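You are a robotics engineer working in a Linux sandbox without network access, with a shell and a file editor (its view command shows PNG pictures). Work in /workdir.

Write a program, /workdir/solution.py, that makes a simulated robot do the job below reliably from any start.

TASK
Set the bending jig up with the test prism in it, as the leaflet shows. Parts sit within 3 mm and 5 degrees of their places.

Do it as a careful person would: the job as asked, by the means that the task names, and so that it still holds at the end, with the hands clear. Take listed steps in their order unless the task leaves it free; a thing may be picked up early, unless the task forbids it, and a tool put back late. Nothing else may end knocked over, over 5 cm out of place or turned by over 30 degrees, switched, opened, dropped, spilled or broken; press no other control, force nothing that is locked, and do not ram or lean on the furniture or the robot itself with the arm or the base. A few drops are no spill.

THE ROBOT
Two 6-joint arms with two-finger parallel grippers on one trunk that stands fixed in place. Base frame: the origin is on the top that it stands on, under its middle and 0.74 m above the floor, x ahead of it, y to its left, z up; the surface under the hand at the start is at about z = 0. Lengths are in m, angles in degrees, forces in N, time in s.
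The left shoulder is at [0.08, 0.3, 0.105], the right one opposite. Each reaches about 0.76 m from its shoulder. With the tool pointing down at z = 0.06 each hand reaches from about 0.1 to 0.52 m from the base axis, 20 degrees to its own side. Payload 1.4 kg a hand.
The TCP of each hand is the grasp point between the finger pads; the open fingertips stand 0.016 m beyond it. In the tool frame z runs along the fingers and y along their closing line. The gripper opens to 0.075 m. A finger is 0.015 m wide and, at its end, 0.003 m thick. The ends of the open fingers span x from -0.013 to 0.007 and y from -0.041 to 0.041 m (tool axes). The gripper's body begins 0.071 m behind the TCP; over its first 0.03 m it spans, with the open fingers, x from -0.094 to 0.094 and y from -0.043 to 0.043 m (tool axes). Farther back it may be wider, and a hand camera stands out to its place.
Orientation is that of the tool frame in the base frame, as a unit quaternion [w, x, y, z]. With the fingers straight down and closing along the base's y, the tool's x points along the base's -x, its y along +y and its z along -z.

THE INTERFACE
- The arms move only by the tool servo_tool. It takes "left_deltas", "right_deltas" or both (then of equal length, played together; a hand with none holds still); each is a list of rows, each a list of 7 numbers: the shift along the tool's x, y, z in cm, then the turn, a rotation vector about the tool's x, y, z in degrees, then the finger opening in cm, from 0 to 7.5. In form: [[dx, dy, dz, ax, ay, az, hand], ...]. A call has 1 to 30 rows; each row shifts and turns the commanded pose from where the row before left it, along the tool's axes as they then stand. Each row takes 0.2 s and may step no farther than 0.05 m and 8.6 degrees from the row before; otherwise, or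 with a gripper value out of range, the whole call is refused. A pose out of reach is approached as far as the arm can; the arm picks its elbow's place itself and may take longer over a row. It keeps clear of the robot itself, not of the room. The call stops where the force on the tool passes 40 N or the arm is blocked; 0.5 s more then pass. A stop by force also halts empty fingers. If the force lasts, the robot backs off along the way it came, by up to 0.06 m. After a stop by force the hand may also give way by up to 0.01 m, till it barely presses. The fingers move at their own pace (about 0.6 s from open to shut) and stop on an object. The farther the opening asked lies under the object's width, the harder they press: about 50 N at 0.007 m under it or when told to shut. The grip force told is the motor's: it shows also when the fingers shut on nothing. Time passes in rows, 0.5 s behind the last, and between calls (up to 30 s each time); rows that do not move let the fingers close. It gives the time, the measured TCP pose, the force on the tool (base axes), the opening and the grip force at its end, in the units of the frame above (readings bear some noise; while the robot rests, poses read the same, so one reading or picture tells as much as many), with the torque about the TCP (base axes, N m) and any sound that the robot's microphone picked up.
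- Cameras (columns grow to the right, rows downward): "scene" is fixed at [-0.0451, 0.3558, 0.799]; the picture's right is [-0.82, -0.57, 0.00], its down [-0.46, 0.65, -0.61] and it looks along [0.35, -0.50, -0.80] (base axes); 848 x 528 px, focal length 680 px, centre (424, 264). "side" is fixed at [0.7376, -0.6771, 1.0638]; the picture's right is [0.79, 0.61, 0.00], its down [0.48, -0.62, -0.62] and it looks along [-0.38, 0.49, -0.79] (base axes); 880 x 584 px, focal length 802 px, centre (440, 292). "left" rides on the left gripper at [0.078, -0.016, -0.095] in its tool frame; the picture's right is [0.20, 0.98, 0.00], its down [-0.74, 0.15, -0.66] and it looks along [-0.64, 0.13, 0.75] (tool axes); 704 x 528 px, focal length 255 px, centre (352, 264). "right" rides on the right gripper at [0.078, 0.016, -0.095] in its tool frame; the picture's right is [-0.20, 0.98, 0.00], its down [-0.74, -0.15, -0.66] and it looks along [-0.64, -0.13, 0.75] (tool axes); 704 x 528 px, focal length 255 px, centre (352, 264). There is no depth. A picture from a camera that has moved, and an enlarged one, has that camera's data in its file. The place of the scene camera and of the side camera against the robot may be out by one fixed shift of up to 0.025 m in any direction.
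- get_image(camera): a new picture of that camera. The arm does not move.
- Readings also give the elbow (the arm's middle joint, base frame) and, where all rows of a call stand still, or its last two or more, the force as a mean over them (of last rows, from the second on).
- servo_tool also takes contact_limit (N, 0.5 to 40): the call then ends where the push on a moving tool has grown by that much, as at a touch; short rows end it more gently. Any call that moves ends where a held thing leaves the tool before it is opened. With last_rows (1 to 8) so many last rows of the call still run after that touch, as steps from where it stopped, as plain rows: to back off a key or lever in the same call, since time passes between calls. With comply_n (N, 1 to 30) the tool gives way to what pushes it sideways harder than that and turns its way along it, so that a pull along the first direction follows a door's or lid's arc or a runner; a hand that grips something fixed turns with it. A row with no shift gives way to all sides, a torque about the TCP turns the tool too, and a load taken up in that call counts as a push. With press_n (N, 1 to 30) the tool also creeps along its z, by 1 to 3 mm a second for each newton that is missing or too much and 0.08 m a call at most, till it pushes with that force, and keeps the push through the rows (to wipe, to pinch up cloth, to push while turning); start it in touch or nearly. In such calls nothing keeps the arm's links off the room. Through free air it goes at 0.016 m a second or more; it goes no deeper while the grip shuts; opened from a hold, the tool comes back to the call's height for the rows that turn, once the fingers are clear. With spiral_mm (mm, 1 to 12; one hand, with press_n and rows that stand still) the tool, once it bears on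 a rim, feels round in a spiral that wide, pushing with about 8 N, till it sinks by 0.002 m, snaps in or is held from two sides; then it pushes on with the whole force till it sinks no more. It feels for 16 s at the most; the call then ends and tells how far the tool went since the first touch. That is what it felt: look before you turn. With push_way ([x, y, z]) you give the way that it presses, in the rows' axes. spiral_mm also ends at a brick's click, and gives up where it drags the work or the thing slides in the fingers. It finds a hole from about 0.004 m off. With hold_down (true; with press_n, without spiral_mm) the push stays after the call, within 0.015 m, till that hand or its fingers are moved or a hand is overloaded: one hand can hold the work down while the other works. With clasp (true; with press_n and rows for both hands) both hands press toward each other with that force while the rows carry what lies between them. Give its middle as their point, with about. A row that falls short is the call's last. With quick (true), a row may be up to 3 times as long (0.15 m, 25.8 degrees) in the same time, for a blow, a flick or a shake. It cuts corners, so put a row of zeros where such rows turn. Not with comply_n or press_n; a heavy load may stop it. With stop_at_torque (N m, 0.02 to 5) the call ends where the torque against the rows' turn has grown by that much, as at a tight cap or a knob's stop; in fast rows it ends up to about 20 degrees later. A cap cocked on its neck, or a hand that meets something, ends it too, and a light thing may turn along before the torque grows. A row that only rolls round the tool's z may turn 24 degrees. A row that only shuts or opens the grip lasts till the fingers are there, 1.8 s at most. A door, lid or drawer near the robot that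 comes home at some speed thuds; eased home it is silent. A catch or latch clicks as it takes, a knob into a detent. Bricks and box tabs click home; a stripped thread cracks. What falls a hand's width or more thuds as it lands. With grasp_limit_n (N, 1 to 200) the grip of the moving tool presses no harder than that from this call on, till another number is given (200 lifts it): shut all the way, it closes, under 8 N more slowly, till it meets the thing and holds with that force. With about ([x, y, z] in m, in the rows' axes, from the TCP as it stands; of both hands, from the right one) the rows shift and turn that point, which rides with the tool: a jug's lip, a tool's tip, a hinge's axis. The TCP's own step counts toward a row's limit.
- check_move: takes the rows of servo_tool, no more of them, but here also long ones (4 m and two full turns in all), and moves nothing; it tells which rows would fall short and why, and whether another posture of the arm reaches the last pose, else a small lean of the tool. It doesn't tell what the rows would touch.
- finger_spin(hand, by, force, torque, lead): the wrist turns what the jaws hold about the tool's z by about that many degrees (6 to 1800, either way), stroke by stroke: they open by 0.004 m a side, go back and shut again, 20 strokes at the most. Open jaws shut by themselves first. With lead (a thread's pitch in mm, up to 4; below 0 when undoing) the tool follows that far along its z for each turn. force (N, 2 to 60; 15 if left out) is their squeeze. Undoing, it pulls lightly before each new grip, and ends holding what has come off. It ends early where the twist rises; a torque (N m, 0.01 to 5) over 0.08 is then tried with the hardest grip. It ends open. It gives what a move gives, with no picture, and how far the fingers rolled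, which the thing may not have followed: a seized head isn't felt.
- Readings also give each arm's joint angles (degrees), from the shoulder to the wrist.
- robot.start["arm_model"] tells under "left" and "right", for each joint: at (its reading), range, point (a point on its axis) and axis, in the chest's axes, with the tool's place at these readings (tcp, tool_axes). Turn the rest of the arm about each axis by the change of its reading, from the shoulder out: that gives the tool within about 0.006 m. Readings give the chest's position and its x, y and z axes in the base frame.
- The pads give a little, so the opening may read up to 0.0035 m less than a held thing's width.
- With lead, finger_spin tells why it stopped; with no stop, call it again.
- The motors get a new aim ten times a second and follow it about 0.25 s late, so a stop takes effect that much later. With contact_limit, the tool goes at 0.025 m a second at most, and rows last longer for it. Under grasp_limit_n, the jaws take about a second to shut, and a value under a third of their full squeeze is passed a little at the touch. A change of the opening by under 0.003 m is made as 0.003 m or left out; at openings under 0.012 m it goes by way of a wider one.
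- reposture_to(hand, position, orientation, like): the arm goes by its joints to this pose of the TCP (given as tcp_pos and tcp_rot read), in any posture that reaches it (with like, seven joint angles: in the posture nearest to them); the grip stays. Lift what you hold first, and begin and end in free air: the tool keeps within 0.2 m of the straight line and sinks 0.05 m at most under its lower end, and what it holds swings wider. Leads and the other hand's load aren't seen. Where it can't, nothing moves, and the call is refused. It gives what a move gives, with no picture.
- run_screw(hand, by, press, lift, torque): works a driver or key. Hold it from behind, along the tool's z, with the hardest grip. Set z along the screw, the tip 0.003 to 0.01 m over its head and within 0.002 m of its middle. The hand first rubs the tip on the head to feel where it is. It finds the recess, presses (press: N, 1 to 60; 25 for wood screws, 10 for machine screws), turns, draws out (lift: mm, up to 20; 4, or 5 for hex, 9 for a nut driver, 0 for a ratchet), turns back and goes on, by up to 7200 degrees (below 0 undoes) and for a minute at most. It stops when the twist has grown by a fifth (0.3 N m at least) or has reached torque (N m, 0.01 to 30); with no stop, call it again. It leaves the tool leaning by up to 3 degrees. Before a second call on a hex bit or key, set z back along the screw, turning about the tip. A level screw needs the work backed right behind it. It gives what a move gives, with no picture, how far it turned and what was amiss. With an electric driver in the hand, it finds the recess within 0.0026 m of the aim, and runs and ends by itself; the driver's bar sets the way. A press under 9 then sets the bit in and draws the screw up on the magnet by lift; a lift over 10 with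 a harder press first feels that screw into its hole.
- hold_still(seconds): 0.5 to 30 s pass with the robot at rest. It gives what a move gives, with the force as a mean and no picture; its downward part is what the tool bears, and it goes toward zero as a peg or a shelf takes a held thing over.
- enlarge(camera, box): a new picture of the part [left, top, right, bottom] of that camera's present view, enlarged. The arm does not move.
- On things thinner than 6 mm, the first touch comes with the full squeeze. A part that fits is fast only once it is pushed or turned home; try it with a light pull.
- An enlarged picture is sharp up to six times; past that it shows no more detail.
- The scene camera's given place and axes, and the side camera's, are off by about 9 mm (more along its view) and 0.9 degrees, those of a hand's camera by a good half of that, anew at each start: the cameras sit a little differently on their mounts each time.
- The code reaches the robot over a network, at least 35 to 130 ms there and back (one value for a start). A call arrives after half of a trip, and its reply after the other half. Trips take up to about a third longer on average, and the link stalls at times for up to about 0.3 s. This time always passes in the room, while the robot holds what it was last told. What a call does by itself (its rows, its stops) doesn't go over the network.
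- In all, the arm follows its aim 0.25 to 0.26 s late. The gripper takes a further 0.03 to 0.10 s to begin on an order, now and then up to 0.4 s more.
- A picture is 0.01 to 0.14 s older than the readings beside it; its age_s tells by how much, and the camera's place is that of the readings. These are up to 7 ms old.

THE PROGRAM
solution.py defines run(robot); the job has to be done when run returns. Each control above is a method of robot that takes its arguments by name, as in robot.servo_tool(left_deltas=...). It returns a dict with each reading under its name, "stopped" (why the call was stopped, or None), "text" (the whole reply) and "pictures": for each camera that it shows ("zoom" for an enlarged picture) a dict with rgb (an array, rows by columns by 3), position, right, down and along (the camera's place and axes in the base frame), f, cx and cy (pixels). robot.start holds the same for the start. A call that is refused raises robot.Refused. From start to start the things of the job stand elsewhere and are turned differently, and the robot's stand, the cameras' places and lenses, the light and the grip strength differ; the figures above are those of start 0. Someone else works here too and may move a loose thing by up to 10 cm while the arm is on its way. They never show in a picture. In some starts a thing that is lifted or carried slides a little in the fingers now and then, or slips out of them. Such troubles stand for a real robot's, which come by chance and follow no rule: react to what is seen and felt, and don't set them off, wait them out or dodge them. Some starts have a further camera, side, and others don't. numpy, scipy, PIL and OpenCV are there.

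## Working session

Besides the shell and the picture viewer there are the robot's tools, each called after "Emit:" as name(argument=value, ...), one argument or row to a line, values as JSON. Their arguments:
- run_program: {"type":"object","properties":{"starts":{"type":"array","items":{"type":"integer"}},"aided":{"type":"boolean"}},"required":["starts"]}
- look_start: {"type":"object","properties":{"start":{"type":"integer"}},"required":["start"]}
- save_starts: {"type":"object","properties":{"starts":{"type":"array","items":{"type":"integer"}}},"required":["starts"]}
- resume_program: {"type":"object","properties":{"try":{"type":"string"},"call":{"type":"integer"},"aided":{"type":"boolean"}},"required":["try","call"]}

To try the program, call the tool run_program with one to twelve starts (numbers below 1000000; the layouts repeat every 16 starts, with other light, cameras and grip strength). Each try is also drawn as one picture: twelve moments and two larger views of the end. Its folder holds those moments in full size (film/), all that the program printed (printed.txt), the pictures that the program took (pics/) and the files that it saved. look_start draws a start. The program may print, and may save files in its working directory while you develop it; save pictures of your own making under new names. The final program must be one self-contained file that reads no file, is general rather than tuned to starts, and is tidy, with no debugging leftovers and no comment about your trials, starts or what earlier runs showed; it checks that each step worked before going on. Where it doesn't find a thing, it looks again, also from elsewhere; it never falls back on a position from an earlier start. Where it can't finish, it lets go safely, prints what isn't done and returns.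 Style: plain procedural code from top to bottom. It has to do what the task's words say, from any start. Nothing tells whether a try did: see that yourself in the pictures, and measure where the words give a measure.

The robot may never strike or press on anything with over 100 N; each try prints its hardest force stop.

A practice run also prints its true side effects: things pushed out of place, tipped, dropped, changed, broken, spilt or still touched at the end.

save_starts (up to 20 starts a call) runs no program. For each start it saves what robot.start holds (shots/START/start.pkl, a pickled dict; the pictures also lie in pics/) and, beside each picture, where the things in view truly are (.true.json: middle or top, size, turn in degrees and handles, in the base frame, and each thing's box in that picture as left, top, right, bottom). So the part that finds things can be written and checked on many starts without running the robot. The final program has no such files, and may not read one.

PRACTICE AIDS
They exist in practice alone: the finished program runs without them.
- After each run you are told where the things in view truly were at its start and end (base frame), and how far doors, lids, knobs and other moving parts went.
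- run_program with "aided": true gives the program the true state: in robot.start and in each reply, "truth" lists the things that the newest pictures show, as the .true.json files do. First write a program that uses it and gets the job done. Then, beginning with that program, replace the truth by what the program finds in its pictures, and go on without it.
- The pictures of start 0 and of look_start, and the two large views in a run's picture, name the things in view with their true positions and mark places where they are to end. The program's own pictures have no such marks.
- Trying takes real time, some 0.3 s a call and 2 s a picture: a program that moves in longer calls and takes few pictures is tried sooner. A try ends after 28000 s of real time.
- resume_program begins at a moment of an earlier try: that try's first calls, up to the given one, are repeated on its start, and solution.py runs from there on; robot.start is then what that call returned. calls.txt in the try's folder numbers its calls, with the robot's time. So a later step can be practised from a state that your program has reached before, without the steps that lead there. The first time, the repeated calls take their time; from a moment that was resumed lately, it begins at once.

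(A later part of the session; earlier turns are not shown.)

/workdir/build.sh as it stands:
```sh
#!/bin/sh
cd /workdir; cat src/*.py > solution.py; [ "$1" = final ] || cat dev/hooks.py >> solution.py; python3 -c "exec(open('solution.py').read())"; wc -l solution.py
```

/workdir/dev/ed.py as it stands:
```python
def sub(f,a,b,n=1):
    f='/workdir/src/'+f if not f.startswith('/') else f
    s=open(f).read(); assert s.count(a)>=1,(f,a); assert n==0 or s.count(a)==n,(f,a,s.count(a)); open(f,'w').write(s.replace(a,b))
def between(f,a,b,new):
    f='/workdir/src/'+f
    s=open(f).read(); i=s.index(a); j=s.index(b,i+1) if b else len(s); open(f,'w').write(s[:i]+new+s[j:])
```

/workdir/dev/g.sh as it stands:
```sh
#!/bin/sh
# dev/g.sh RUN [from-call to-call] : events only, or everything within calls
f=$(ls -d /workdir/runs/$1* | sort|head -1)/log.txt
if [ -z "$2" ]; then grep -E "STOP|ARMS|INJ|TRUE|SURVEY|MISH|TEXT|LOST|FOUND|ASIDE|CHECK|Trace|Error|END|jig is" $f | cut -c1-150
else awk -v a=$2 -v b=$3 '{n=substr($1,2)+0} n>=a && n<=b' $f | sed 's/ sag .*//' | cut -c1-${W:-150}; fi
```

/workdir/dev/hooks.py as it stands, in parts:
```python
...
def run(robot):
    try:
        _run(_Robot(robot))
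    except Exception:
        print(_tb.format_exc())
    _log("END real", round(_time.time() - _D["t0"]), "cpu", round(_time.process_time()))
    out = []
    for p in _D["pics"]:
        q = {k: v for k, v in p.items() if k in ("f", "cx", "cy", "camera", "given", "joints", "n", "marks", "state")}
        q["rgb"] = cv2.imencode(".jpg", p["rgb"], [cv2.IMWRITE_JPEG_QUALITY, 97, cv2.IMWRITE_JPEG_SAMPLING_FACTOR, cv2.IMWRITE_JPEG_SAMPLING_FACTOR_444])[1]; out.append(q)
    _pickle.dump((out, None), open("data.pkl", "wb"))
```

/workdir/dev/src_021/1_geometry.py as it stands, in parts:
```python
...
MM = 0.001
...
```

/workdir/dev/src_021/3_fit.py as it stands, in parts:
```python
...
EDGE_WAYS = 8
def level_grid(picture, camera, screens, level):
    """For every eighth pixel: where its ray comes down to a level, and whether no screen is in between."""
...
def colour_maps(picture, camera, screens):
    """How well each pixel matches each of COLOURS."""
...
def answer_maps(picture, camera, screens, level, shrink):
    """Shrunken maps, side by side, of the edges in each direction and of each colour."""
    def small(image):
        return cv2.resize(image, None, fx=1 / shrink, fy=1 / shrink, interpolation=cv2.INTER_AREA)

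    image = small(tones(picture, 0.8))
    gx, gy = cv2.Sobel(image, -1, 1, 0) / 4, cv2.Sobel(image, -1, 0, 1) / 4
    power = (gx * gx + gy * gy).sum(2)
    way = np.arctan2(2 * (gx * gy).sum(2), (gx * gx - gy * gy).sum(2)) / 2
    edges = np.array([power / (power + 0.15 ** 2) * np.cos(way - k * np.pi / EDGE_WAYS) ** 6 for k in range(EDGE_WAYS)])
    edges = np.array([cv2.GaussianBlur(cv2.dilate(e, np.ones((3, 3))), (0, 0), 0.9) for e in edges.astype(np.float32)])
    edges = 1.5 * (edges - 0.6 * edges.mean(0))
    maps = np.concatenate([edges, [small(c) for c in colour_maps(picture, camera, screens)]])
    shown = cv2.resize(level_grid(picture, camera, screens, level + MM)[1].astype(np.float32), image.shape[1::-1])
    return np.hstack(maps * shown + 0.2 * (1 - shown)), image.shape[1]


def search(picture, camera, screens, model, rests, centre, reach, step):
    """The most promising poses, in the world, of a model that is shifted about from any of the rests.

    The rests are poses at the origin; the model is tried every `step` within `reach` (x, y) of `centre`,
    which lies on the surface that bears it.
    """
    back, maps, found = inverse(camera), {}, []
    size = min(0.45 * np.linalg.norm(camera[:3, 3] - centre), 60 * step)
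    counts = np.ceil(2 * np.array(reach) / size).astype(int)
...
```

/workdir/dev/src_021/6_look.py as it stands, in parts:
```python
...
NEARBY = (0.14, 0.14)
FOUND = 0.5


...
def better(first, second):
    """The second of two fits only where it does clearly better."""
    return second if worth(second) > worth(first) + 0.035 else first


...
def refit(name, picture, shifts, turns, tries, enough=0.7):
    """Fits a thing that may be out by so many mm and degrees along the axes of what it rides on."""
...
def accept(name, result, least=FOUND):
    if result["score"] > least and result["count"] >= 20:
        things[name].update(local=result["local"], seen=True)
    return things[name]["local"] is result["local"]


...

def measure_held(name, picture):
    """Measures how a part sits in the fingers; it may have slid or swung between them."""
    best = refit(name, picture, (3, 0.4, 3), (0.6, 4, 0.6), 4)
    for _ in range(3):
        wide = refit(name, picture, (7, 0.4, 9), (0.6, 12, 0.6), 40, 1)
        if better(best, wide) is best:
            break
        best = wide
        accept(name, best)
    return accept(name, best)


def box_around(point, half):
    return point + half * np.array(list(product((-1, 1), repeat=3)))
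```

```bash
cd /workdir; python3 - <<'E'
exec(open('dev/ed.py').read())
between('6_look.py','def measure_held(','def box_around(','''def measure_held(name, picture):
    """Measures how a part sits in the fingers; it may have slid or swung between them.

    One that its seat all but hides counts as unmoved, unless it shows up elsewhere.
    """
    best = refit(name, picture, (3, 0.4, 3), (0.6, 4, 0.6), 4)
    for _ in range(3):
        wide = refit(name, picture, (7, 0.4, 9), (0.6, 12, 0.6), 40, 1)
        if better(best, wide) is best or wide["share"] < LEAST_SHARE:
            break
        best = wide
        accept(name, best)
    return best["share"] < LEAST_SHARE or accept(name, best)


''')
sub('6_look.py','FOUND = 0.5\n','FOUND, LEAST_SHARE = 0.5, 0.22\n')
sub('/workdir/dev/hooks.py','"cpu", round(_time.process_time()))','"cpu", round(_time.process_time()), "MB", __import__("resource").getrusage(0).ru_maxrss // 1024)')
E
grep -E "pad s=.* sh=0\.[0-3]" runs/021_*/log.txt runs/019_*/log.txt | cut -c1-170; cat src/4_belief.py
```

```text
runs/021_start112/log.txt:[15 21s]   fit #11 right f852 pad s=0.00 sh=0.00 chi=6 [ 2.3 -0.6  3.8] [-0.  0. -0.]
runs/021_start112/log.txt:[15 21s]   fit #11 right f852 pad s=0.00 sh=0.00 chi=1 [ 2.3 -0.6  3.8] [-0.  0. -0.]
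runs/021_start113/log.txt:[4 3s]   fit #3 left f848 pad s=0.98 sh=0.18 chi=1 [-1.4 -1.6 -0. ] [-0.   0.  14.5]
runs/021_start113/log.txt:[4 3s]   fit #3 left f848 pad s=0.92 sh=0.17 chi=1 [-1.2 -1.5 -0.3] [-0.2  0.  16.3]
runs/021_start115/log.txt:[7 3s]   fit #6 left f852 pad s=0.93 sh=0.36 chi=0 [-2.7 -2.  -0.1] [-0.   0.  -3.8]
runs/021_start115/log.txt:[7 3s]   fit #6 left f852 pad s=0.93 sh=0.36 chi=0 [-2.6 -1.9 -0.3] [-0.  -0.1 -3.4]
runs/021_start115/log.txt:[209 466s]   fit #66 left f752 pad s=0.07 sh=0.25 chi=0 [-0.6  1.5 -1.4] [0.  0.7 0.8]
runs/021_start115/log.txt:[209 466s]   fit #66 left f752 pad s=0.07 sh=0.25 chi=0 [-0.6  1.5 -1.4] [0.  0.7 0.8]
runs/019_start103/log.txt:[5 3s]   fit #4 left f806 pad s=0.77 sh=0.26 chi=0 [-0.5 -1.3  0. ] [-0.  -0.  10.4]
runs/019_start103/log.txt:[5 3s]   fit #4 left f806 pad s=0.80 sh=0.26 chi=0 [-0.4 -1.3 -0.2] [-0.  -0.3 10.8]
# ---------------------------------------------------------------- what is known
# One Kalman filter holds the errors of both arms and of the fixed cameras, and the places of all
# things on the table. Other things ride on the board, on the base or in a hand.

ORDER = ("roller 1", "roller 2", "prism", "column 1", "column 2", "crosshead", "pad")
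RODS = ("roller", "column")
FIXED_CAMERAS = ("scene", "side")
# An arm's errors: lasting and passing joint offsets, then the shift and the tilt of its foot.
ARM_DOUBT = np.concatenate([np.array([1, 1, 1, 2.6, 2.2, 2.6] + [0.2] * 6) * DEG, [25 * MM] * 3, [0.7 * DEG, 1.1 * DEG]])
TCP_DOUBT = 5 * MM
CAMERA_DOUBT = np.array([15 * MM] * 3 + [0.7 * DEG] * 3)
PLACE_DOUBT = np.array([40 * MM, 40 * MM, 20 * DEG])
MODEL_DOUBT = np.diag(np.array([0.3 * MM] * 3 + [0.2 * DEG] * 3) ** 2)
DOUBTS = {**dict.fromkeys(HANDS, ARM_DOUBT), **dict.fromkeys(FIXED_CAMERAS, CAMERA_DOUBT),
          **dict.fromkeys(("base", "board", "leaflet") + ORDER, PLACE_DOUBT)}
SLOTS = dict(zip(DOUBTS, np.split(np.arange(sum(map(len, DOUBTS.values()))), np.cumsum([*map(len, DOUBTS.values())]))))

rig = {}
arms = {}
belief = {}
things = {}
last_places = {}
tried_poses = {}


class Mishap(Exception):
    """A step that did not work."""


def kind(name):
    return name.split()[0]


def model_of(name):
    return MODELS[kind(name)]


def arm_errors(hand, state):
    errors = (belief["mean"] if state is None else state)[SLOTS[hand]]
    foot = frame(ROOT[hand] + errors[12:15], turn([errors[15], errors[16], 0])) @ frame(-ROOT[hand])
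    return errors[:6] + errors[6:12], foot


def true_tool(hand, joints=None, state=None):
    offsets, foot = arm_errors(hand, state)
    return foot @ tool_pose(hand, (arms[hand]["joints"] if joints is None else joints) + offsets)


def joints_to(hand, pose):
    offsets, foot = arm_errors(hand, None)
    return joints_for(hand, inverse(foot) @ pose) - offsets


def camera_pose(picture, state=None):
    camera = picture["camera"]
    if camera in HANDS:
        return true_tool(camera, picture["joints"], state) @ arms[camera]["mount"]
    return twisted(picture["given"], (belief["mean"] if state is None else state)[SLOTS[camera]], np.zeros(3))


def pose_of(name, state=None):
    on, local = things[name]["on"], things[name]["local"]
    if on == "table":
        x, y, yaw = (belief["mean"] if state is None else state)[SLOTS[name]]
        return frame((x, y, 0), about(2, yaw)) @ local
    return (true_tool(on, state=state) if on in HANDS else pose_of(on, state)) @ local


def fade(slot, spread, kept=0.0):
    """Lets the filter forget all but a share of what it knows of some of its figures."""
    belief["mean"][slot] *= kept
    belief["doubt"][slot, :] *= kept
    belief["doubt"][:, slot] *= kept
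    belief["doubt"][slot, slot] += (1 - kept ** 2) * spread ** 2


def put_on_table(name, pose, doubt=PLACE_DOUBT):
    things[name] = {"on": "table", "local": frame((0, 0, pose[2, 3]), pose[:3, :3])}
    fade(SLOTS[name], doubt)
    belief["mean"][SLOTS[name][:2]] = pose[:2, 3]


def slopes_of(pose_at, state, slots, pivot):
    """A pose that depends on the filter's figures, and the slopes of its twist by some of them."""
    pose, slopes = pose_at(state), np.zeros((6, len(state)))
    for k in slots:
        slopes[:, k] = twist(pose, pose_at(state + 1e-5 * (np.arange(len(state)) == k)), pivot) / 1e-5
    return pose, slopes


def start_belief():
    """At first it is only known that each TCP lies close to where it is read, however the hand is turned."""
    spreads = np.concatenate(list(DOUBTS.values()))
    belief.update(mean=0 * spreads, doubt=np.diag(spreads ** 2))
    for hand in HANDS:
        slopes = slopes_of(lambda state: true_tool(hand, USUAL_JOINTS, state), belief["mean"], SLOTS[hand], np.zeros(3))[1][:3]
        shared = slopes @ belief["doubt"]
        belief["doubt"] -= shared.T @ np.linalg.solve(shared @ slopes.T + TCP_DOUBT ** 2 * np.eye(3), shared)


def expectation(name, picture, state):
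    """The pose of a thing on the table in a camera's frame, its slopes by the filter's figures, and its doubt."""
    expected, slopes = slopes_of(lambda figures: inverse(camera_pose(picture, figures)) @ pose_of(name, figures),
                                 state, (*SLOTS[picture["camera"]], *SLOTS[name]), model_of(name)["middle"])
    return expected, slopes, slopes @ belief["doubt"] @ slopes.T + MODEL_DOUBT


def learn(name, picture, result):
    """Takes the fit of a thing on the table into the filter; a surprise makes the filter less sure.

    The leaflet is mostly seen in part only, so its fits count little and teach nothing about other things.
    """
    state, rough = belief["mean"], name == "leaflet"
    taught = np.isin(np.arange(len(state)), SLOTS[name]) | (not rough)
    expected, slopes, doubt = expectation(name, picture, state)
    news = twist(expected, result["pose"], model_of(name)["middle"])
    surprise = np.clip(news @ np.linalg.solve(doubt + result["doubt"], news) / 14, 1, 4)
    widening = np.where(taught & slopes.any(0), np.sqrt(surprise), 1)
    belief["doubt"] = belief["doubt"] * np.outer(widening, widening)
    for _ in range(3):
        expected, slopes, doubt = expectation(name, picture, state)
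        gain = taught[:, None] * (belief["doubt"] @ slopes.T @ np.linalg.inv(doubt))
        news = twist(expected, result["pose"], model_of(name)["middle"]) + slopes @ (state - belief["mean"])
        state = belief["mean"] + gain @ news
    left, noise = np.eye(len(state)) - gain @ slopes, result["doubt"] + MODEL_DOUBT * (400 if rough else 1)
    belief.update(mean=state, doubt=left @ belief["doubt"] @ left.T + gain @ noise @ gain.T)


def lose(name):
    last_places.setdefault(name, []).append(moved(pose_of(name), model_of(name)["middle"]))
    del things[name]


def obstacles(but=()):
    return [(MODELS["stand"], np.eye(4))] + [(model_of(name), pose_of(name)) for name in things if name not in but]


def is_fitted(name):
    return name in things and "fitted" in things[name]


def held_by(hand):
    return [name for name in things if things[name]["on"] == hand]
```

```bash
cd /workdir; cat src/1_geometry.py src/2_models.py
```

```text
"""Sets the bending jig up as its leaflet shows: rollers, prism, columns, crosshead, pressure pad.

Every part is found by fitting a model of its edges to the pictures. The hand cameras measure the
held part and its seat in the same picture, so the errors of the soft arms drop out.
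"""
from functools import lru_cache
from itertools import islice, product

import cv2
import numpy as np
from scipy.spatial import ConvexHull
from scipy.spatial.transform import Rotation

MM = 0.001
DEG = np.pi / 180
HANDS = ("left", "right")
UP = np.array([0.0, 0.0, 1.0])


# ---------------------------------------------------------------- frames

def turn(vector):
    return cv2.Rodrigues(np.array(vector, float))[0]


def turn_vector(R):
    return Rotation.from_matrix(R).as_rotvec()


def about(axis, angle):
    """Rotation about the x, y or z axis (0, 1, 2), in radians."""
    i, j = (axis + 1) % 3, (axis + 2) % 3
    R = np.eye(3)
    R[i, i] = R[j, j] = np.cos(angle)
    R[j, i] = np.sin(angle)
    R[i, j] = -R[j, i]
    return R


def frame(position=(0, 0, 0), R=None):
    T = np.eye(4)
    T[:3, 3] = position
    if R is not None:
        T[:3, :3] = R
    return T


def shifted(x, y, z):
    """A shift given in mm."""
    return frame((x * MM, y * MM, z * MM))


def spun(axis, degrees):
    return frame(R=about(axis, degrees * DEG))


def inverse(T):
    return frame(-T[:3, :3].T @ T[:3, 3], T[:3, :3].T)


def moved(T, points):
    return np.asarray(points) @ T[:3, :3].T + T[:3, 3]


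def raised(T, height):
    return frame((0, 0, height)) @ T


def blend(A, B, share):
    R = A[:3, :3] @ turn(share * turn_vector(A[:3, :3].T @ B[:3, :3]))
    return frame(A[:3, 3] + share * (B[:3, 3] - A[:3, 3]), R)


def gap(A, B):
    """Distance and angle between two poses."""
    return np.linalg.norm(A[:3, 3] - B[:3, 3]), np.arccos(np.clip(((A[:3, :3] * B[:3, :3]).sum() - 1) / 2, -1, 1))


def twist(A, B, pivot):
    """The shift of a pivot and the turn that lead from pose A to pose B, along A's axes."""
    step = inverse(A) @ B
    return np.concatenate([moved(step, pivot) - pivot, turn_vector(step[:3, :3])])


def twisted(A, change, pivot):
    return A @ frame(pivot + change[:3], turn(change[3:])) @ frame(-pivot)


def unit(v):
    return v / max(np.linalg.norm(v), 1e-12)


# ---------------------------------------------------------------- arm kinematics
# Joints, alike for both arms: pan, shoulder, elbow, wrist pitch, wrist yaw, roll.

UPPER_ARM, FOREARM, WRIST_LINK, ELBOW_BEND = 0.264, 0.2522, 0.074, 13.76 * DEG
WRIST_TO_TCP = np.array([0.044, 0.0, 0.1663])
ROOT = {"left": np.array([0.06, 0.3, 0.105]), "right": np.array([0.06, -0.3, 0.105])}
LOWEST = np.array([-140, -80, 20, -86, -85, -116]) * DEG
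HIGHEST = np.array([140, 112, 168, 86.5, 85, 116]) * DEG
USUAL_JOINTS = np.array([0, 25, 75, 81, 0, 0]) * DEG
DOWN = np.diag([-1.0, 1.0, -1.0])


def tool_pose(hand, q):
    pan = about(2, q[0])
    slope = q[1] + q[2] - ELBOW_BEND
    out = 0.02 + UPPER_ARM * np.sin(q[1]) + FOREARM * np.sin(slope)
    up = UPPER_ARM * np.cos(q[1]) + FOREARM * np.cos(slope)
    link = pan @ about(1, q[1] + q[2] + q[3])
    R = link @ about(0, q[4]) @ about(2, q[5])
    return frame(ROOT[hand] + pan @ [out, 0, up] + link[:, 2] * WRIST_LINK + R @ WRIST_TO_TCP, R)


def joints_for(hand, T):
    """Joint angles for a tool pose; out of reach, the elbow's angle falls below its range."""
    w = T[:3, 3] - T[:3, :3] @ WRIST_TO_TCP - ROOT[hand]
    pan = np.arctan2(w[1], w[0])
    M = about(2, -pan) @ T[:3, :3]
    pitch = np.arctan2(M[0, 2], M[2, 2]) % (2 * np.pi)
    out = np.hypot(w[0], w[1]) - 0.02 - WRIST_LINK * np.sin(pitch)
    up = w[2] - WRIST_LINK * np.cos(pitch)
    cosine = (out ** 2 + up ** 2 - UPPER_ARM ** 2 - FOREARM ** 2) / (2 * UPPER_ARM * FOREARM)
    bend = np.arccos(min(max(cosine, -1), 1))
    shoulder = np.arctan2(out, up) - np.arctan2(FOREARM * np.sin(bend), UPPER_ARM + FOREARM * np.cos(bend))
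    elbow = bend + ELBOW_BEND
    return np.array([pan, shoulder, elbow, pitch - shoulder - elbow,
                     -np.arctan2(M[1, 2], np.hypot(M[0, 2], M[2, 2])), np.arctan2(M[1, 0], M[1, 1])])


def joint_room(q):
    return min((q - LOWEST).min(), (HIGHEST - q).min())


# ---------------------------------------------------------------- models (measures in mm)
# A model has edges and coloured spots to be matched with pictures, and convex solids that hide
# things and are in the way. Its riders are (model, pose) pairs that move with it.

# Lightness and blueness against the table's, each with its tolerance.
COLOURS = {"table": (-0.05, 0.2, 0.0, 0.07), "slate": (-0.45, 0.22, 0.22, 0.09), "grey": (-0.45, 0.22, 0.11, 0.08),
           "stone": (0.12, 0.16, -0.03, 0.06), "blue": (-0.35, 0.35, 0.85, 0.3), "brass": (-0.35, 0.4, -0.45, 0.22),
           "print": (-0.65, 0.3, 0.25, 0.2), "steel": (-0.25, 0.45, 0.06, 0.1)}


def convex(points):
    points = np.asarray(points, float)
    middle = (points.min(0) + points.max(0)) / 2
    return {"planes": np.unique(ConvexHull(points).equations.round(6), axis=0), "middle": middle,
            "radius": np.linalg.norm(points - middle, axis=1).max(), "corners": points}


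def empty_model():
    return {"lines": [], "rings": [], "flanks": [], "solids": [], "spots": [], "colours": [], "riders": []}


def rectangle(x0, x1, y0, y1, z):
    return [(x0, y0, z), (x1, y0, z), (x1, y1, z), (x0, y1, z)]


def circle(count):
    angles = np.arange(count) * 2 * np.pi / count
    return np.stack([np.cos(angles), np.sin(angles), 0 * angles], 1)


def add_loft(model, loops, faint=()):
    """A solid through some loops of corners; the faint loops give no edges."""
    loops = [np.array(loop, float) * MM for loop in loops]
    for k, loop in enumerate(loops):
        if k not in faint:
            model["lines"] += zip(loop, np.roll(loop, 1, axis=0))
    for lower, upper in zip(loops, loops[1:]):
        model["lines"] += zip(lower, upper)
    model["solids"].append(convex(np.vstack(loops)))


def add_box(model, x0, x1, y0, y1, z0, z1, faint=()):
    add_loft(model, [rectangle(x0, x1, y0, y1, z0), rectangle(x0, x1, y0, y1, z1)], faint)


def add_turned(model, x, y, profile, bore=None, faint=()):
    """A round solid from (radius, height) pairs, with the mouth of a bore in its top."""
    profile = np.array(profile, float) * MM
    foot = np.array([x, y, 0]) * MM
    model["rings"] += [(foot + z * UP, r) for k, (r, z) in enumerate(profile) if k not in faint]
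    if bore:
        model["rings"].append((foot + profile[-1, 1] * UP, bore * MM))
    model["flanks"] += [(foot, lower, upper) for lower, upper in zip(profile, profile[1:])]
    model["solids"].append(convex(np.vstack([foot + z * UP + r * circle(16) for r, z in profile])))


def add_hull(model, points):
    """A solid that gives no edges."""
    model["solids"].append(convex(np.array(points, float) * MM))


def add_spots(model, colour, points):
    for point in points:
        model["spots"].append(np.array(point, float) * MM)
        model["colours"].append(list(COLOURS).index(colour))


def along(a, b, step):
    """Points along a line, and its direction at each."""
    count = int(np.linalg.norm(b - a) / step + 0.45)
    return a + np.outer((np.arange(count) + 0.5) / max(count, 1), b - a), np.tile(unit(b - a), (count, 1))


def probes(solid, step):
    """A solid's corners, and points along its edges."""
    hull = ConvexHull(solid["corners"])
    points = [hull.points[hull.vertices]]
    for face, (corners, neighbours) in enumerate(zip(hull.simplices, hull.neighbors)):
        for k, other in enumerate(neighbours):
            if other > face and hull.equations[face, :3] @ hull.equations[other, :3] < 0.999:
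                points.append(along(*hull.points[np.delete(corners, k)], step)[0])
    return np.vstack(points)


def finished(model, step, probe_step=8):
    pieces = [(np.zeros((0, 3)),) * 2] + [along(a, b, step * MM) for a, b in model["lines"]]
    for centre, radius in model["rings"]:
        spokes = circle(int(9 * radius / (step * MM)))
        pieces.append((centre + radius * spokes, np.cross(UP, spokes)))
    solids = model["solids"]
    corners = np.vstack([solid["corners"] for solid in solids])
    model.update(points=np.vstack([p for p, _ in pieces]), tangents=np.vstack([t for _, t in pieces]),
                 spots=np.array(model["spots"]), colours=np.array(model["colours"]), step=step * MM,
                 corners=corners[ConvexHull(corners).vertices], low=corners.min(0), high=corners.max(0),
                 middle=(corners.min(0) + corners.max(0)) / 2, radius=np.linalg.norm(np.ptp(corners, axis=0)) / 2,
                 probes=np.vstack([probes(solid, probe_step * MM) for solid in solids]),
                 planes=np.vstack([solid["planes"] for solid in solids]),
                 first_planes=np.cumsum([0] + [len(solid["planes"]) for solid in solids[:-1]]))
    return model


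def base_model():
    model = empty_model()
    add_box(model, -99.5, 99.5, -79.5, 79.5, 2.5, 17.5)
    for s in (1, -1):
        add_turned(model, 0, 58 * s, [(13.95, 18), (13.95, 40)], bore=8.7)
        add_spots(model, "brass", 11.5 * circle(6) + (0, 58 * s, 40))
        add_turned(model, 86.5 * s, 0, [(5, 18), (5, 48.5), (1.5, 52)], faint=[0])
        x = 50 * s
        add_box(model, x - 3.9, x + 3.9, -33, 33, 18, 29.8, faint=[0])
        for t in (1, -1):
            add_loft(model, [rectangle(x - 14, x + 14, t * inner, t * 39, z)
                             for inner, z in ((33, 18), (33, 44.5), (35.5, 48))], faint=[1])
            for k in (1, -1):
                add_loft(model, [rectangle(x + k * side, x + k * 14, t * inner, t * 33, z)
                                 for side, inner, z in ((5.5, 21.5, 18), (5.5, 21.5, 44.5), (8, 24.5, 48))], faint=[1])
    add_spots(model, "slate", product((-88, -55, 55, 88), (-68, 68), [18]))
    add_spots(model, "slate", product((-88, 88), (-35, 35), [18]))
    return finished(model, 2)


def board_model():
    model = empty_model()
    add_box(model, -104.6, 104.6, -59.7, 59.7, 0.3, 7.6)
    for s in (1, -1):
        add_turned(model, -60, 35 * s, [(12.95, 8), (12.95, 32)], bore=8.5)
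        for x in (20, 75):
            for k in (1, -1):
                add_box(model, x + 6 * k, x + 8.9 * k, 23.1 * s, 28.9 * s, 8, 21.8)
    for x in (20, 75):
        add_hull(model, rectangle(x - 4, x + 4, -30, 30, 8) + rectangle(x - 4, x + 4, -30, 30, 16))
    add_spots(model, "grey", product((-95, -20, 47, 95), (-50, 0, 50), [8]))
    add_spots(model, "table", [*product((-70, 0, 70), (-78, 78), [0]), (-123, 0, 0), (123, 0, 0)])
    return finished(model, 2)


def rod_model(radius, length, chamfer):
    model = empty_model()
    half = length / 2
    add_turned(model, 0, 0, [(radius - chamfer, -half), (radius, chamfer - half),
                             (radius, half - chamfer), (radius - chamfer, half)])
    add_spots(model, "steel", [(0, 0, k * half / 4) for k in range(-3, 4)])
    return finished(model, 1.2, 15)


def prism_model():
    model = empty_model()
    add_box(model, -80, 80, -19.8, 19.8, -19.8, 19.8)
    add_spots(model, "stone", product((-70, -35, 0, 35, 70), (-10, 10), [20]))
    return finished(model, 2)


def crosshead_model():
    model = empty_model()
    add_box(model, -45.7, 45.7, -15.5, 15.5, 16, 31.8)
    add_turned(model, 0, 0, [(14.5, 32), (14.5, 39)], bore=11.1)
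    for s in (1, -1):
        add_turned(model, 58 * s, 0, [(15.45, 0.1), (15.45, 32)], bore=7.25)
        add_box(model, 34.2 * s, 41.9 * s, -15.6, 15.6, 0, 16, faint=[1])
    add_spots(model, "blue", [*product((-42, -28, 28, 42), (-9, 9), [30]), (-69, 0, 30), (69, 0, 30)])
    return finished(model, 1.5)


def pad_model():
    model = empty_model()
    add_turned(model, 0, 0, [(17, 8.5), (17, 19.5), (14.5, 22)])
    add_turned(model, 0, 0, [(8, 0), (9.2, 1.5), (9.2, 8.5)], faint=[1, 2])
    add_spots(model, "grey", 9 * circle(8) + (0, 0, 20))
    add_spots(model, "table", 36 * circle(8) + (0, 0, 12))
    return finished(model, 1)


def leaflet_model():
    model = empty_model()
    face = frame((0, -96.5, 4), about(0, 60 * DEG))
    add_loft(model, [moved(face, rectangle(-210, 210, 0, 300, z)) for z in (-4, 0)], faint=[0])
    add_loft(model, [moved(face, rectangle(107, 198, 27, 100, z)) for z in (-1, 0.1)], faint=[0])
    add_hull(model, rectangle(-210, 210, -90, 96, 0) + rectangle(-150, 150, 0, 40, 150))
    dark = [(118, 38), (185, 38), (118, 88), (185, 88), (-170, 183), (-130, 180), (25, 55), (75, 50)]
    blank = [(20, 282), (90, 282), (170, 282), (-150, 148), (-50, 146), (50, 120), (-130, 225), (50, 18)]
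    add_spots(model, "print", moved(face, [(u, v, 0.2) for u, v in dark]))
    add_spots(model, "stone", moved(face, [(u, v, 0.2) for u, v in blank]))
    return finished(model, 4, 20)


def stand_model():
    """The mast and the arms' feet."""
    model = empty_model()
    for x, y, radius, height in ((0, 0, 60, 110), (0, 0, 35, 500), (60, 300, 55, 170), (60, -300, 55, 170)):
        add_hull(model, np.vstack([radius * circle(10) + (x, y, z) for z in (0, height)]))
    return finished(model, 4, 25)


def add_fingers(model, opening):
    for s in (1, -1):
        front, back, outer, heel, knee = [(np.array(line) + [0, opening / 2, 0]) * [1, s, 1] for line in (
            [(7.1, 0.05, 15.5), (7.25, 0.05, 1.7), (7.2, 3.35, -52)],
            [(-3.8, 0.05, 15.5), (-16.3, 0.05, 1.7), (-31.5, 1.1, -15), (-46.7, 2.1, -32), (-55, 2.7, -41.5)],
            [(6.9, 2.8, 15.9), (7.1, 7.65, -11.7), (7, 23.7, -50)],
            [(7, 29, -62), (7, 4, -62), (7, 29, -72), (7, 4, -72), (-80, 4, -70), (-80, 25, -70)],
            [(7.2, 0.9, -11.7), (-28.5, 0.9, -11.7), (-28.5, 6, -11.7)])]
        for line in (front, back, outer, np.array([front[0], back[0]]), np.array([front[0], outer[0]])):
            model["lines"] += zip(line * MM, line[1:] * MM)
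        add_hull(model, np.vstack([front[:2], back[:2], outer[:2], knee, back[0] + [0, 2.7 * s, 0]]))
        add_hull(model, np.vstack([knee, outer[1:], front[2], back[2:], heel]))


@lru_cache(64)
def finger_model(opening):
    """What a hand's camera sees of that hand, in the tool frame."""
    model = empty_model()
    add_fingers(model, opening)
    add_hull(model, rectangle(-90, -2, -50, 50, -68) + rectangle(-90, -2, -50, 50, -150))
    return finished(model, 1, 50)


@lru_cache(64)
def hand_model(opening):
    """The room that fingers, body, camera and wrist take up, in the tool frame."""
    model = empty_model()
    add_fingers(model, opening)
    for s in (1, -1):
        inner, outer = s * (opening / 2 + 3), s * min(opening / 2 + 24, 45)
        add_hull(model, rectangle(-28, -27, inner, inner + 3 * s, -12)
                 + rectangle(-91, -27, inner, outer, -50) + rectangle(-94, -27, inner, outer, -71))
    add_hull(model, rectangle(-94, 76, -45, 45, -71) + rectangle(-94, 98, -48, 48, -95) + rectangle(-94, 98, -50, 50, -125))
    add_hull(model, np.vstack([95 * circle(8) + (-44, 0, z) for z in (-125, -215)]))
    return finished(model, 20, 10)


MODELS = {"base": base_model(), "board": board_model(), "roller": rod_model(5, 64, 0.8),
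          "column": rod_model(7, 110, 2.1), "prism": prism_model(), "crosshead": crosshead_model(),
          "pad": pad_model(), "leaflet": leaflet_model(), "stand": stand_model()}
```

```bash
cd /workdir; ./build.sh; cp -r src dev/src_022
```

```text
1929 solution.py
```

Emit:
run_program(
  starts=[124,125,126,127,128,129,130,131,132,133,134,136],
)

```text
start 124: the simulator could not run this start; take another

start 125: the simulator could not run this start; take another

start 126: the simulator could not run this start; take another

start 127: the simulator could not run this start; take another

start 128: the simulator could not run this start; take another

start 129: the simulator could not run this start; take another

start 130: the simulator could not run this start; take another

start 131: the simulator could not run this start; take another

start 132: the simulator could not run this start; take another

start 133: the simulator could not run this start; take another

start 134: the simulator could not run this start; take another

start 136: the simulator could not run this start; take another
```

```bash
cd /workdir; ls runs | tail -14; for d in runs/022*; do echo $d $(ls $d) $(tail -n 1 $d/log.txt | cut -c1-100); done; df -h /workdir /tmp; du -sh runs shots; free -m
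```

```text
021_start122
021_start123
022_start124
022_start125
022_start126
022_start127
022_start128
022_start129
022_start130
022_start131
022_start132
022_start133
022_start134
022_start136
runs/022_start124 log.txt pics printed.txt solution.py [196 463s] SEAT crosshead [ 0.7 1.5 53.5] [-0.1 0.2 -0.1]
runs/022_start125 log.txt pics printed.txt solution.py [173 418s] PLAN pad ('left', 0.06, [-60, 8, 93, 69, 1, 2], [1.0, 0.0, 22.0], 0)
runs/022_start126 log.txt pics printed.txt solution.py [178 457s] SEAT crosshead [ 0.8 -0.7 -0.3] [-0.9 0.1 -0.1]
runs/022_start127 log.txt pics printed.txt solution.py [192 451s] SEAT crosshead [-0.8 0.8 -0.3] [-0.2 0. -0.1]
runs/022_start128 log.txt pics printed.txt solution.py [179 402s] SEAT crosshead [-0.5 0.9 -0.2] [ 0.1 0.7 -0.1]
runs/022_start129 log.txt pics printed.txt solution.py [168 418s] MISHAP the pad is not where it should be
runs/022_start130 log.txt pics printed.txt solution.py [185 421s] SEAT pad [ 2.3 0.4 31.8] [-0.3 0. -0.2]
runs/022_start131 log.txt pics printed.txt solution.py [210 463s] PLAN pad ('left', 0.93, [-10, 59, 40, 63, 1, -4], [-50, 26, 70, 67, 4, 5], [4.0, 0.0, 23.
runs/022_start132 log.txt pics printed.txt solution.py [204 501s] SEAT crosshead [-0.2 0.4 0.2] [-0.7 0.1 -0.1]
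runs/022_start133 log.txt pics printed.txt solution.py [186 506s] fit #64 left f526 pad s=0.83 sh=1.00 chi=0 [-0.3 0.6 -0.2] [0. 0. 0.]
runs/022_start134 log.txt pics printed.txt solution.py [191 494s] PLAN pad ('left', 0.24, [-41, 33, 61, 65, 2, 5], [2.0, -0.0, 19.0], 0)
runs/022_start136 log.txt pics printed.txt solution.py [203 542s] fit #66 right f485 crosshead s=0.88 sh=1.00 chi=0 [ 0.5 -0.1 0.8] [-0.1 -0.1 0. ]
Filesystem      Size  Used Avail Use% Mounted on
/dev/vda        252G  5.3G   76G   7% /
/dev/vda        252G  5.3G   76G   7% /
3.8G	runs
122M	shots
               total        used        free      shared  buff/cache   available
Mem:            3984         298        3757          13         105        3686
Swap:              0           0           0
```

```bash
cd /workdir; for d in runs/022* runs/021_start11[234]; do echo $d $(stat -c %y $d/solution.py | cut -c12-19) $(stat -c %y $d/log.txt | cut -c12-19) $(ls $d/pics | wc -l) $(ls -t --time-style=full-iso -l $d/pics | sed -n 2p | awk '{print $7}' | cut -c1-8) $(ls -tr --time-style=full-iso -l $d/pics | sed -n 2p | awk '{print $7}' | cut -c1-8); done; cat runs/022*/printed.txt; dmesg 2>/dev/null | tail -5; uptime; ps aux --sort=-rss | head -5 | cut -c1-200
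```

```text
runs/022_start124 20:02:06 21:43:50 140 00:00:00 00:00:00
runs/022_start125 20:02:28 21:43:48 124 00:00:00 00:00:00
runs/022_start126 20:02:29 21:43:49 124 00:00:00 00:00:00
runs/022_start127 20:02:05 21:43:50 130 00:00:00 00:00:00
runs/022_start128 20:02:05 21:43:49 152 00:00:00 00:00:00
runs/022_start129 20:02:24 20:10:01 122 00:00:00 00:00:00
runs/022_start130 20:02:32 21:43:48 130 00:00:00 00:00:00
runs/022_start131 20:01:45 20:22:26 138 00:00:00 00:00:00
runs/022_start132 20:01:41 21:43:50 136 00:00:00 00:00:00
runs/022_start133 20:01:44 20:32:59 136 00:00:00 00:00:00
runs/022_start134 20:01:44 21:43:49 132 00:00:00 00:00:00
runs/022_start136 20:01:59 21:12:25 140 00:00:00 00:00:00
runs/021_start112 19:32:02 19:43:04 130 00:00:00 00:00:00
runs/021_start113 19:31:06 19:53:51 148 00:00:00 00:00:00
runs/021_start114 19:32:17 19:39:30 114 00:00:00 00:00:00
Trying again, as the prism is not where it should be.
Trying again, as no hand can take the prism where it seems to lie.
Trying again, as the pad is not where it should be.
Trying again, as the prism is not where it should be.
Trying again, as the prism is not where it should be.
Trying again, as the right arm was stopped: stopped in row 4 (right hand): the held thing left the tool; the commanded pose is now the measured one.
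 21:44:10 up  6:40,  0 users,  load average: 16.37, 22.96, 23.73
USER       PID %CPU %MEM    VSZ   RSS TTY      STAT START   TIME COMMAND
root         1  0.6  0.3  66276 13892 ?        S<Ll 15:03   2:32 /process_api --firecracker-init --addr 0.0.0.0:2024 --max-ws-buffer-size 32768 --block-local-connections --log-vsock-port 5002 --contro
agent    26219  0.0  0.1   7112  4208 ?        R    21:44   0:00 ps aux --sort=-rss
agent      443  0.0  0.0   6104  3624 ?        Ss   15:03   0:00 bash /dev/fd/3
```

```bash
cd /workdir; python3 - <<'E'
exec(open('dev/ed.py').read())
between('3_fit.py','    edges = np.array([power / (power','def search(','''    edges = (power / (power + 0.15 ** 2) * np.cos(way - k * np.pi / EDGE_WAYS) ** 6 for k in range(EDGE_WAYS))
    edges = [cv2.GaussianBlur(cv2.dilate(edge, np.ones((3, 3))), (0, 0), 0.9) for edge in edges]
    clutter = 0.6 * sum(edges) / EDGE_WAYS
    maps = chain((1.5 * (edge - clutter) for edge in edges), map(small, colour_maps(picture, camera, screens)))
    shown = cv2.resize(level_grid(picture, camera, screens, level + MM)[1].astype(np.float32), image.shape[1::-1])
    return np.hstack([layer * shown + 0.2 * (1 - shown) for layer in maps]), image.shape[1]


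''')
sub('1_geometry.py','import islice, product','import chain, islice, product')
E
python3 /tmp/m2.py; ./build.sh; for s in 129 136 126 131; do echo == $s; dev/g.sh 022_start$s | grep -v CHECK; done
```

```text
0 [0, 0]
float32 (8, 528, 848)
col [18, 41]
float32 (528, 13568)
ans [46, 109]
cand [18, 141]
cand pad [18, 109]
1926 solution.py
== 129
[29 100s] SURVEY {'crosshead': [502, 255], 'prism': [355, 368], 'pad': [511, 191], 'leaflet': [694, -32], 'board': [435, -293], 'base': [343, -4]}
[29 100s] ARMS [-0.   0.3  0.4  1.5 -1.3 -0.4] [ 7. -4. -0.] [-0.3  0.4  0.4  1.5 -1.8 -0.1] [ 9. -4. -0.]
[168 418s] LOST pad [511. 194.  11.]
[168 418s] MISHAP the pad is not where it should be
== 136
[31 98s] SURVEY {'base': [450, 120], 'crosshead': [394, 298], 'pad': [577, 282], 'leaflet': [697, 2], 'board': [303, -210], 'prism': [145, 150]}
[31 98s] ARMS [-0.1  0.1 -0.1 -2.3  0.6  0.2] [-10.   2.  -1.] [ 0.2  0.6 -0.1  0.2  0.9  1.6] [ 0. -1.  1.]
[94 237s] ASIDE prism [260. 135.  20.]
[181 429s] ASIDE crosshead [350. 270.   0.]
== 126
[29 97s] SURVEY {'leaflet': [712, 84], 'prism': [346, 329], 'pad': [554, 281], 'board': [346, -280], 'base': [359, 37], 'crosshead': [538, 76]}
[29 97s] ARMS [ 0.2 -0.6 -0.  -1.  -1.9 -2. ] [-5. -6. -2.] [-0.  -0.1  0.1 -0.4 -0.4  2.7] [ 1. -2. -1.]
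[78 206s] LOST prism [346. 329.  20.]
[78 206s] MISHAP the prism is not where it should be
[79 206s] FOUND prism table [288. 371.  20.] z [0. 0. 1.] # 30
== 131
[31 93s] SURVEY {'crosshead': [469, 348], 'prism': [281, 299], 'pad': [579, 199], 'leaflet': [650, -133], 'board': [433, -358], 'base': [322, -36]}
[31 93s] ARMS [-0.6 -0.2 -0.2 -2.  -1.8  1.8] [-11.  -2.  -2.] [ 0.5 -0.   0.2  1.2 -0.5 -1.6] [ 8. -3. -1.]
[81 192s] LOST prism [281. 299.  20.]
[81 192s] MISHAP the prism is not where it should be
[82 192s] FOUND prism table [237. 358.  20.] z [0. 0. 1.] # 31
[164 367s] ASIDE crosshead [395. 135.   0.]
```

Emit:
run_program(
  starts=[140,141,142,143,144,146,148,152],
)

```text
start 140: the program ran to its end; ended at 654 s after 257 calls; force stops 0; side effects: none; picture: runs/023_start140/film.png
truly, at the start (base frame, m): bending jig base middle [0.277, -0.011, 0.026], turned 178.0 degrees; support roller middle [0.485, -0.192, 0.021], turned -87.0 degrees; guide column middle [0.447, -0.114, 0.063], turned -87.0 degrees; support roller middle [0.488, -0.247, 0.021], turned -87.0 degrees; guide column middle [0.517, -0.111, 0.063], turned -87.0 degrees; test prism middle [0.207, 0.24, 0.02], turned 141.0 degrees; crosshead middle [0.416, 0.203, 0.019], turned -25.0 degrees; pressure pad middle [0.219, 0.132, 0.011], turned 162.0 degrees; jig parts board middle [0.485, -0.172, 0.016], turned -87.0 degrees; leaflet middle [0.698, 0.061, 0.133], turned -83.0 degrees
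truly, at the end (base frame, m): bending jig base middle [0.277, -0.011, 0.026], turned 178.0 degrees; guide column middle [0.275, -0.069, 0.073], turned -72.0 degrees; support roller middle [0.226, -0.008, 0.035], turned -2.0 degrees; guide column middle [0.279, 0.047, 0.073], turned -52.0 degrees; test prism middle [0.277, -0.011, 0.06], turned 178.0 degrees; crosshead middle [0.277, -0.011, 0.099], turned 178.0 degrees; pressure pad middle [0.277, -0.011, 0.122], turned 152.0 degrees
Trying again, as the pad is not where it should be.
The jig is set up.

start 141: the program ran to its end; ended at 459 s after 190 calls; force stops 0; side effects: none; picture: runs/023_start141/film.png
truly, at the start (base frame, m): bending jig base middle [0.215, 0.036, 0.026], turned -19.0 degrees; support roller middle [0.265, -0.259, 0.021], turned -105.0 degrees; guide column middle [0.252, -0.173, 0.063], turned -105.0 degrees; support roller middle [0.251, -0.312, 0.021], turned -105.0 degrees; guide column middle [0.32, -0.191, 0.063], turned -105.0 degrees; test prism middle [0.426, 0.283, 0.02], turned -179.0 degrees; crosshead middle [0.386, 0.051, 0.019], turned 167.0 degrees; pressure pad middle [0.462, 0.095, 0.011], turned 167.0 degrees; jig parts board middle [0.27, -0.24, 0.016], turned -105.0 degrees; leaflet middle [0.662, 0.115, 0.133], turned -79.0 degrees
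truly, at the end (base frame, m): bending jig base middle [0.215, 0.036, 0.026], turned -19.0 degrees; support roller middle [0.263, 0.02, 0.035], turned -20.0 degrees; guide column middle [0.196, -0.019, 0.073], turned -69.0 degrees; support roller middle [0.168, 0.053, 0.035], turned -19.0 degrees; guide column middle [0.234, 0.091, 0.073], turned -59.0 degrees; test prism middle [0.216, 0.036, 0.06], turned 160.0 degrees; crosshead middle [0.215, 0.036, 0.099], turned 161.0 degrees; pressure pad middle [0.216, 0.037, 0.122], turned 126.0 degrees; jig parts board middle [0.27, -0.24, 0.016], turned -105.0 degrees
The jig is set up.

start 142: the program ran to its end; ended at 472 s after 197 calls; force stops 0; side effects: none; picture: runs/023_start142/film.png
truly, at the start (base frame, m): bending jig base middle [0.357, 0.037, 0.026], turned -130.0 degrees; support roller middle [0.35, -0.299, 0.021], turned -75.0 degrees; guide column middle [0.296, -0.231, 0.063], turned -75.0 degrees; support roller middle [0.364, -0.352, 0.021], turned -75.0 degrees; guide column middle [0.364, -0.213, 0.063], turned -75.0 degrees; test prism middle [0.349, 0.329, 0.02], turned 109.0 degrees; crosshead middle [0.536, 0.075, 0.019], turned -179.0 degrees; pressure pad middle [0.555, 0.282, 0.011], turned 122.0 degrees; jig parts board middle [0.345, -0.28, 0.016], turned -75.0 degrees; leaflet middle [0.711, 0.083, 0.133], turned -86.0 degrees
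truly, at the end (base frame, m): bending jig base middle [0.357, 0.037, 0.026], turned -130.0 degrees; support roller middle [0.39, 0.076, 0.035], turned -130.0 degrees; guide column middle [0.313, 0.074, 0.073], turned -40.0 degrees; support roller middle [0.325, -0.001, 0.035], turned -130.0 degrees; guide column middle [0.401, -0.001, 0.073], turned -50.0 degrees; test prism middle [0.357, 0.036, 0.06], turned 50.0 degrees; crosshead middle [0.357, 0.037, 0.099], turned -130.0 degrees; pressure pad middle [0.358, 0.037, 0.122], turned 82.0 degrees
The jig is set up.

start 143: the program ran to its end; ended at 526 s after 239 calls; force stops 0; side effects: none; picture: runs/023_start143/film.png
truly, at the start (base frame, m): bending jig base middle [0.252, 0.073, 0.026], turned 136.0 degrees; support roller middle [0.319, -0.216, 0.021], turned -105.0 degrees; guide column middle [0.306, -0.13, 0.063], turned -105.0 degrees; support roller middle [0.306, -0.269, 0.021], turned -105.0 degrees; guide column middle [0.373, -0.147, 0.063], turned -105.0 degrees; test prism middle [0.436, 0.133, 0.02], turned 101.0 degrees; crosshead middle [0.448, 0.294, 0.019], turned -113.0 degrees; pressure pad middle [0.363, 0.468, 0.011], turned -11.0 degrees; jig parts board middle [0.324, -0.196, 0.016], turned -105.0 degrees; leaflet middle [0.695, 0.182, 0.133], turned -81.0 degrees
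truly, at the end (base frame, m): bending jig base middle [0.252, 0.073, 0.026], turned 136.0 degrees; support roller middle [0.215, 0.108, 0.035], turned -44.0 degrees; guide column middle [0.212, 0.031, 0.073], turned -74.0 degrees; support roller middle [0.288, 0.039, 0.035], turned -44.0 degrees; guide column middle [0.292, 0.114, 0.073], turned -74.0 degrees; test prism middle [0.253, 0.074, 0.06], turned 136.0 degrees; crosshead middle [0.252, 0.072, 0.099], turned 136.0 degrees; pressure pad middle [0.252, 0.072, 0.122], turned -100.0 degrees
The jig is set up.

start 144: the program ran to its end; ended at 468 s after 202 calls; force stops 0; side effects: none; picture: runs/023_start144/film.png
truly, at the start (base frame, m): bending jig base middle [0.227, -0.064, 0.026], turned 105.0 degrees; support roller middle [0.241, -0.365, 0.021], turned -124.0 degrees; guide column middle [0.257, -0.279, 0.063], turned -124.0 degrees; support roller middle [0.21, -0.41, 0.021], turned -124.0 degrees; guide column middle [0.315, -0.318, 0.063], turned -124.0 degrees; test prism middle [0.389, 0.035, 0.02], turned 74.0 degrees; crosshead middle [0.493, 0.097, 0.019], turned 174.0 degrees; pressure pad middle [0.205, 0.231, 0.011], turned 174.0 degrees; jig parts board middle [0.252, -0.348, 0.016], turned -124.0 degrees; leaflet middle [0.676, -0.071, 0.133], turned -91.0 degrees
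truly, at the end (base frame, m): bending jig base middle [0.227, -0.064, 0.026], turned 105.0 degrees; support roller middle [0.215, -0.016, 0.035], turned -76.0 degrees; guide column middle [0.171, -0.078, 0.073], turned -66.0 degrees; guide column middle [0.283, -0.049, 0.073], turned -75.0 degrees; test prism middle [0.227, -0.064, 0.06], turned 105.0 degrees; crosshead middle [0.228, -0.064, 0.099], turned 105.0 degrees; pressure pad middle [0.228, -0.064, 0.122], turned 87.0 degrees; jig parts board middle [0.252, -0.348, 0.016], turned -124.0 degrees
Trying again, as the pad is not where it should be.
The jig is set up.

start 146: the program ran to its end; ended at 443 s after 188 calls; force stops 0; side effects: none; picture: runs/023_start146/film.png
truly, at the start (base frame, m): bending jig base middle [0.345, 0.016, 0.026], turned -21.0 degrees; support roller middle [0.49, -0.319, 0.021], turned -92.0 degrees; guide column middle [0.458, -0.238, 0.063], turned -92.0 degrees; support roller middle [0.488, -0.374, 0.021], turned -92.0 degrees; guide column middle [0.528, -0.241, 0.063], turned -92.0 degrees; test prism middle [0.342, 0.309, 0.02], turned 0.0 degrees; crosshead middle [0.4, 0.207, 0.019], turned 101.0 degrees; pressure pad middle [0.531, 0.28, 0.011], turned 21.0 degrees; jig parts board middle [0.491, -0.299, 0.016], turned -92.0 degrees; leaflet middle [0.7, -0.005, 0.133], turned -89.0 degrees
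truly, at the end (base frame, m): bending jig base middle [0.345, 0.016, 0.026], turned -21.0 degrees; support roller middle [0.391, -0.002, 0.035], turned -21.0 degrees; guide column middle [0.325, -0.038, 0.073], turned -61.0 degrees; support roller middle [0.298, 0.035, 0.035], turned -21.0 degrees; guide column middle [0.366, 0.07, 0.073], turned -51.0 degrees; test prism middle [0.346, 0.016, 0.06], turned -21.0 degrees; crosshead middle [0.346, 0.016, 0.099], turned -21.0 degrees; pressure pad middle [0.346, 0.016, 0.122], turned -14.0 degrees
The jig is set up.

start 148: the program ran to its end; ended at 627 s after 265 calls; force stops 0; side effects: none; picture: runs/023_start148/film.png
truly, at the start (base frame, m): bending jig base middle [0.49, 0.105, 0.026], turned -92.0 degrees; support roller middle [0.345, -0.3, 0.021], turned -80.0 degrees; guide column middle [0.297, -0.227, 0.063], turned -80.0 degrees; support roller middle [0.354, -0.354, 0.021], turned -80.0 degrees; guide column middle [0.366, -0.215, 0.063], turned -80.0 degrees; test prism middle [0.335, 0.127, 0.02], turned -103.0 degrees; crosshead middle [0.311, -0.048, 0.019], turned 159.0 degrees; pressure pad middle [0.299, 0.281, 0.011], turned 63.0 degrees; jig parts board middle [0.342, -0.28, 0.016], turned -80.0 degrees; leaflet middle [0.731, 0.001, 0.133], turned -88.0 degrees
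truly, at the end (base frame, m): bending jig base middle [0.49, 0.105, 0.026], turned -92.0 degrees; support roller middle [0.492, 0.156, 0.035], turned -92.0 degrees; guide column middle [0.433, 0.107, 0.073], turned -51.0 degrees; support roller middle [0.489, 0.055, 0.035], turned -92.0 degrees; guide column middle [0.548, 0.104, 0.073], turned -41.0 degrees; test prism middle [0.489, 0.105, 0.06], turned 88.0 degrees; crosshead middle [0.491, 0.106, 0.099], turned -92.0 degrees; pressure pad middle [0.491, 0.106, 0.122], turned 57.0 degrees
Trying again, as the fingers don't get to the roller 1.
Trying again, as the prism is not where it should be.
The jig is set up.

start 152: the program ran to its end; ended at 551 s after 169 calls; force stops 0; side effects: none; picture: runs/023_start152/film.png
truly, at the start (base frame, m): bending jig base middle [0.45, 0.119, 0.026], turned -33.0 degrees; support roller middle [0.292, -0.227, 0.021], turned -117.0 degrees; guide column middle [0.298, -0.139, 0.063], turned -117.0 degrees; support roller middle [0.267, -0.275, 0.021], turned -117.0 degrees; guide column middle [0.36, -0.172, 0.063], turned -117.0 degrees; test prism middle [0.146, 0.152, 0.02], turned -88.0 degrees; crosshead middle [0.395, 0.298, 0.019], turned 90.0 degrees; pressure pad middle [0.577, 0.281, 0.011], turned 78.0 degrees; jig parts board middle [0.301, -0.209, 0.016], turned -117.0 degrees; leaflet middle [0.696, -0.001, 0.133], turned -89.0 degrees
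truly, at the end (base frame, m): bending jig base middle [0.45, 0.119, 0.026], turned -33.0 degrees; support roller middle [0.492, 0.092, 0.035], turned -33.0 degrees; guide column middle [0.298, -0.139, 0.063], turned -117.0 degrees; support roller middle [0.324, 0.119, 0.005], turned 150.0 degrees; guide column middle [0.36, -0.172, 0.063], turned -117.0 degrees; test prism middle [0.146, 0.152, 0.02], turned -88.0 degrees; crosshead middle [0.395, 0.298, 0.019], turned 90.0 degrees; pressure pad middle [0.577, 0.281, 0.011], turned 78.0 degrees
Trying again, as the roller 2 does not go home.
Trying again, as the roller 2 is not in the fingers.
Trying again, as no hand can take the roller 2 where it seems to lie.
Trying again, as no hand can take the roller 2 where it seems to lie.
Trying again, as the fingers don't get to the roller 2.
Trying again, as no hand can take the roller 2 where it seems to lie.
Trying again, as the roller 2 is not where it should be.
Trying again, as no hand can take the roller 2 where it seems to lie.
Trying again, as no hand can take the roller 2 where it seems to lie.
Trying again, as no hand can take the roller 2 where it seems to lie.
Trying again, as no hand can take the roller 2 where it seems to lie.
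Trying again, as the fingers don't get to the roller 2.
Trying again, as no hand can take the roller 2 where it seems to lie.
Not fitted: roller 2, prism, column 1, column 2, crosshead, pad.
```

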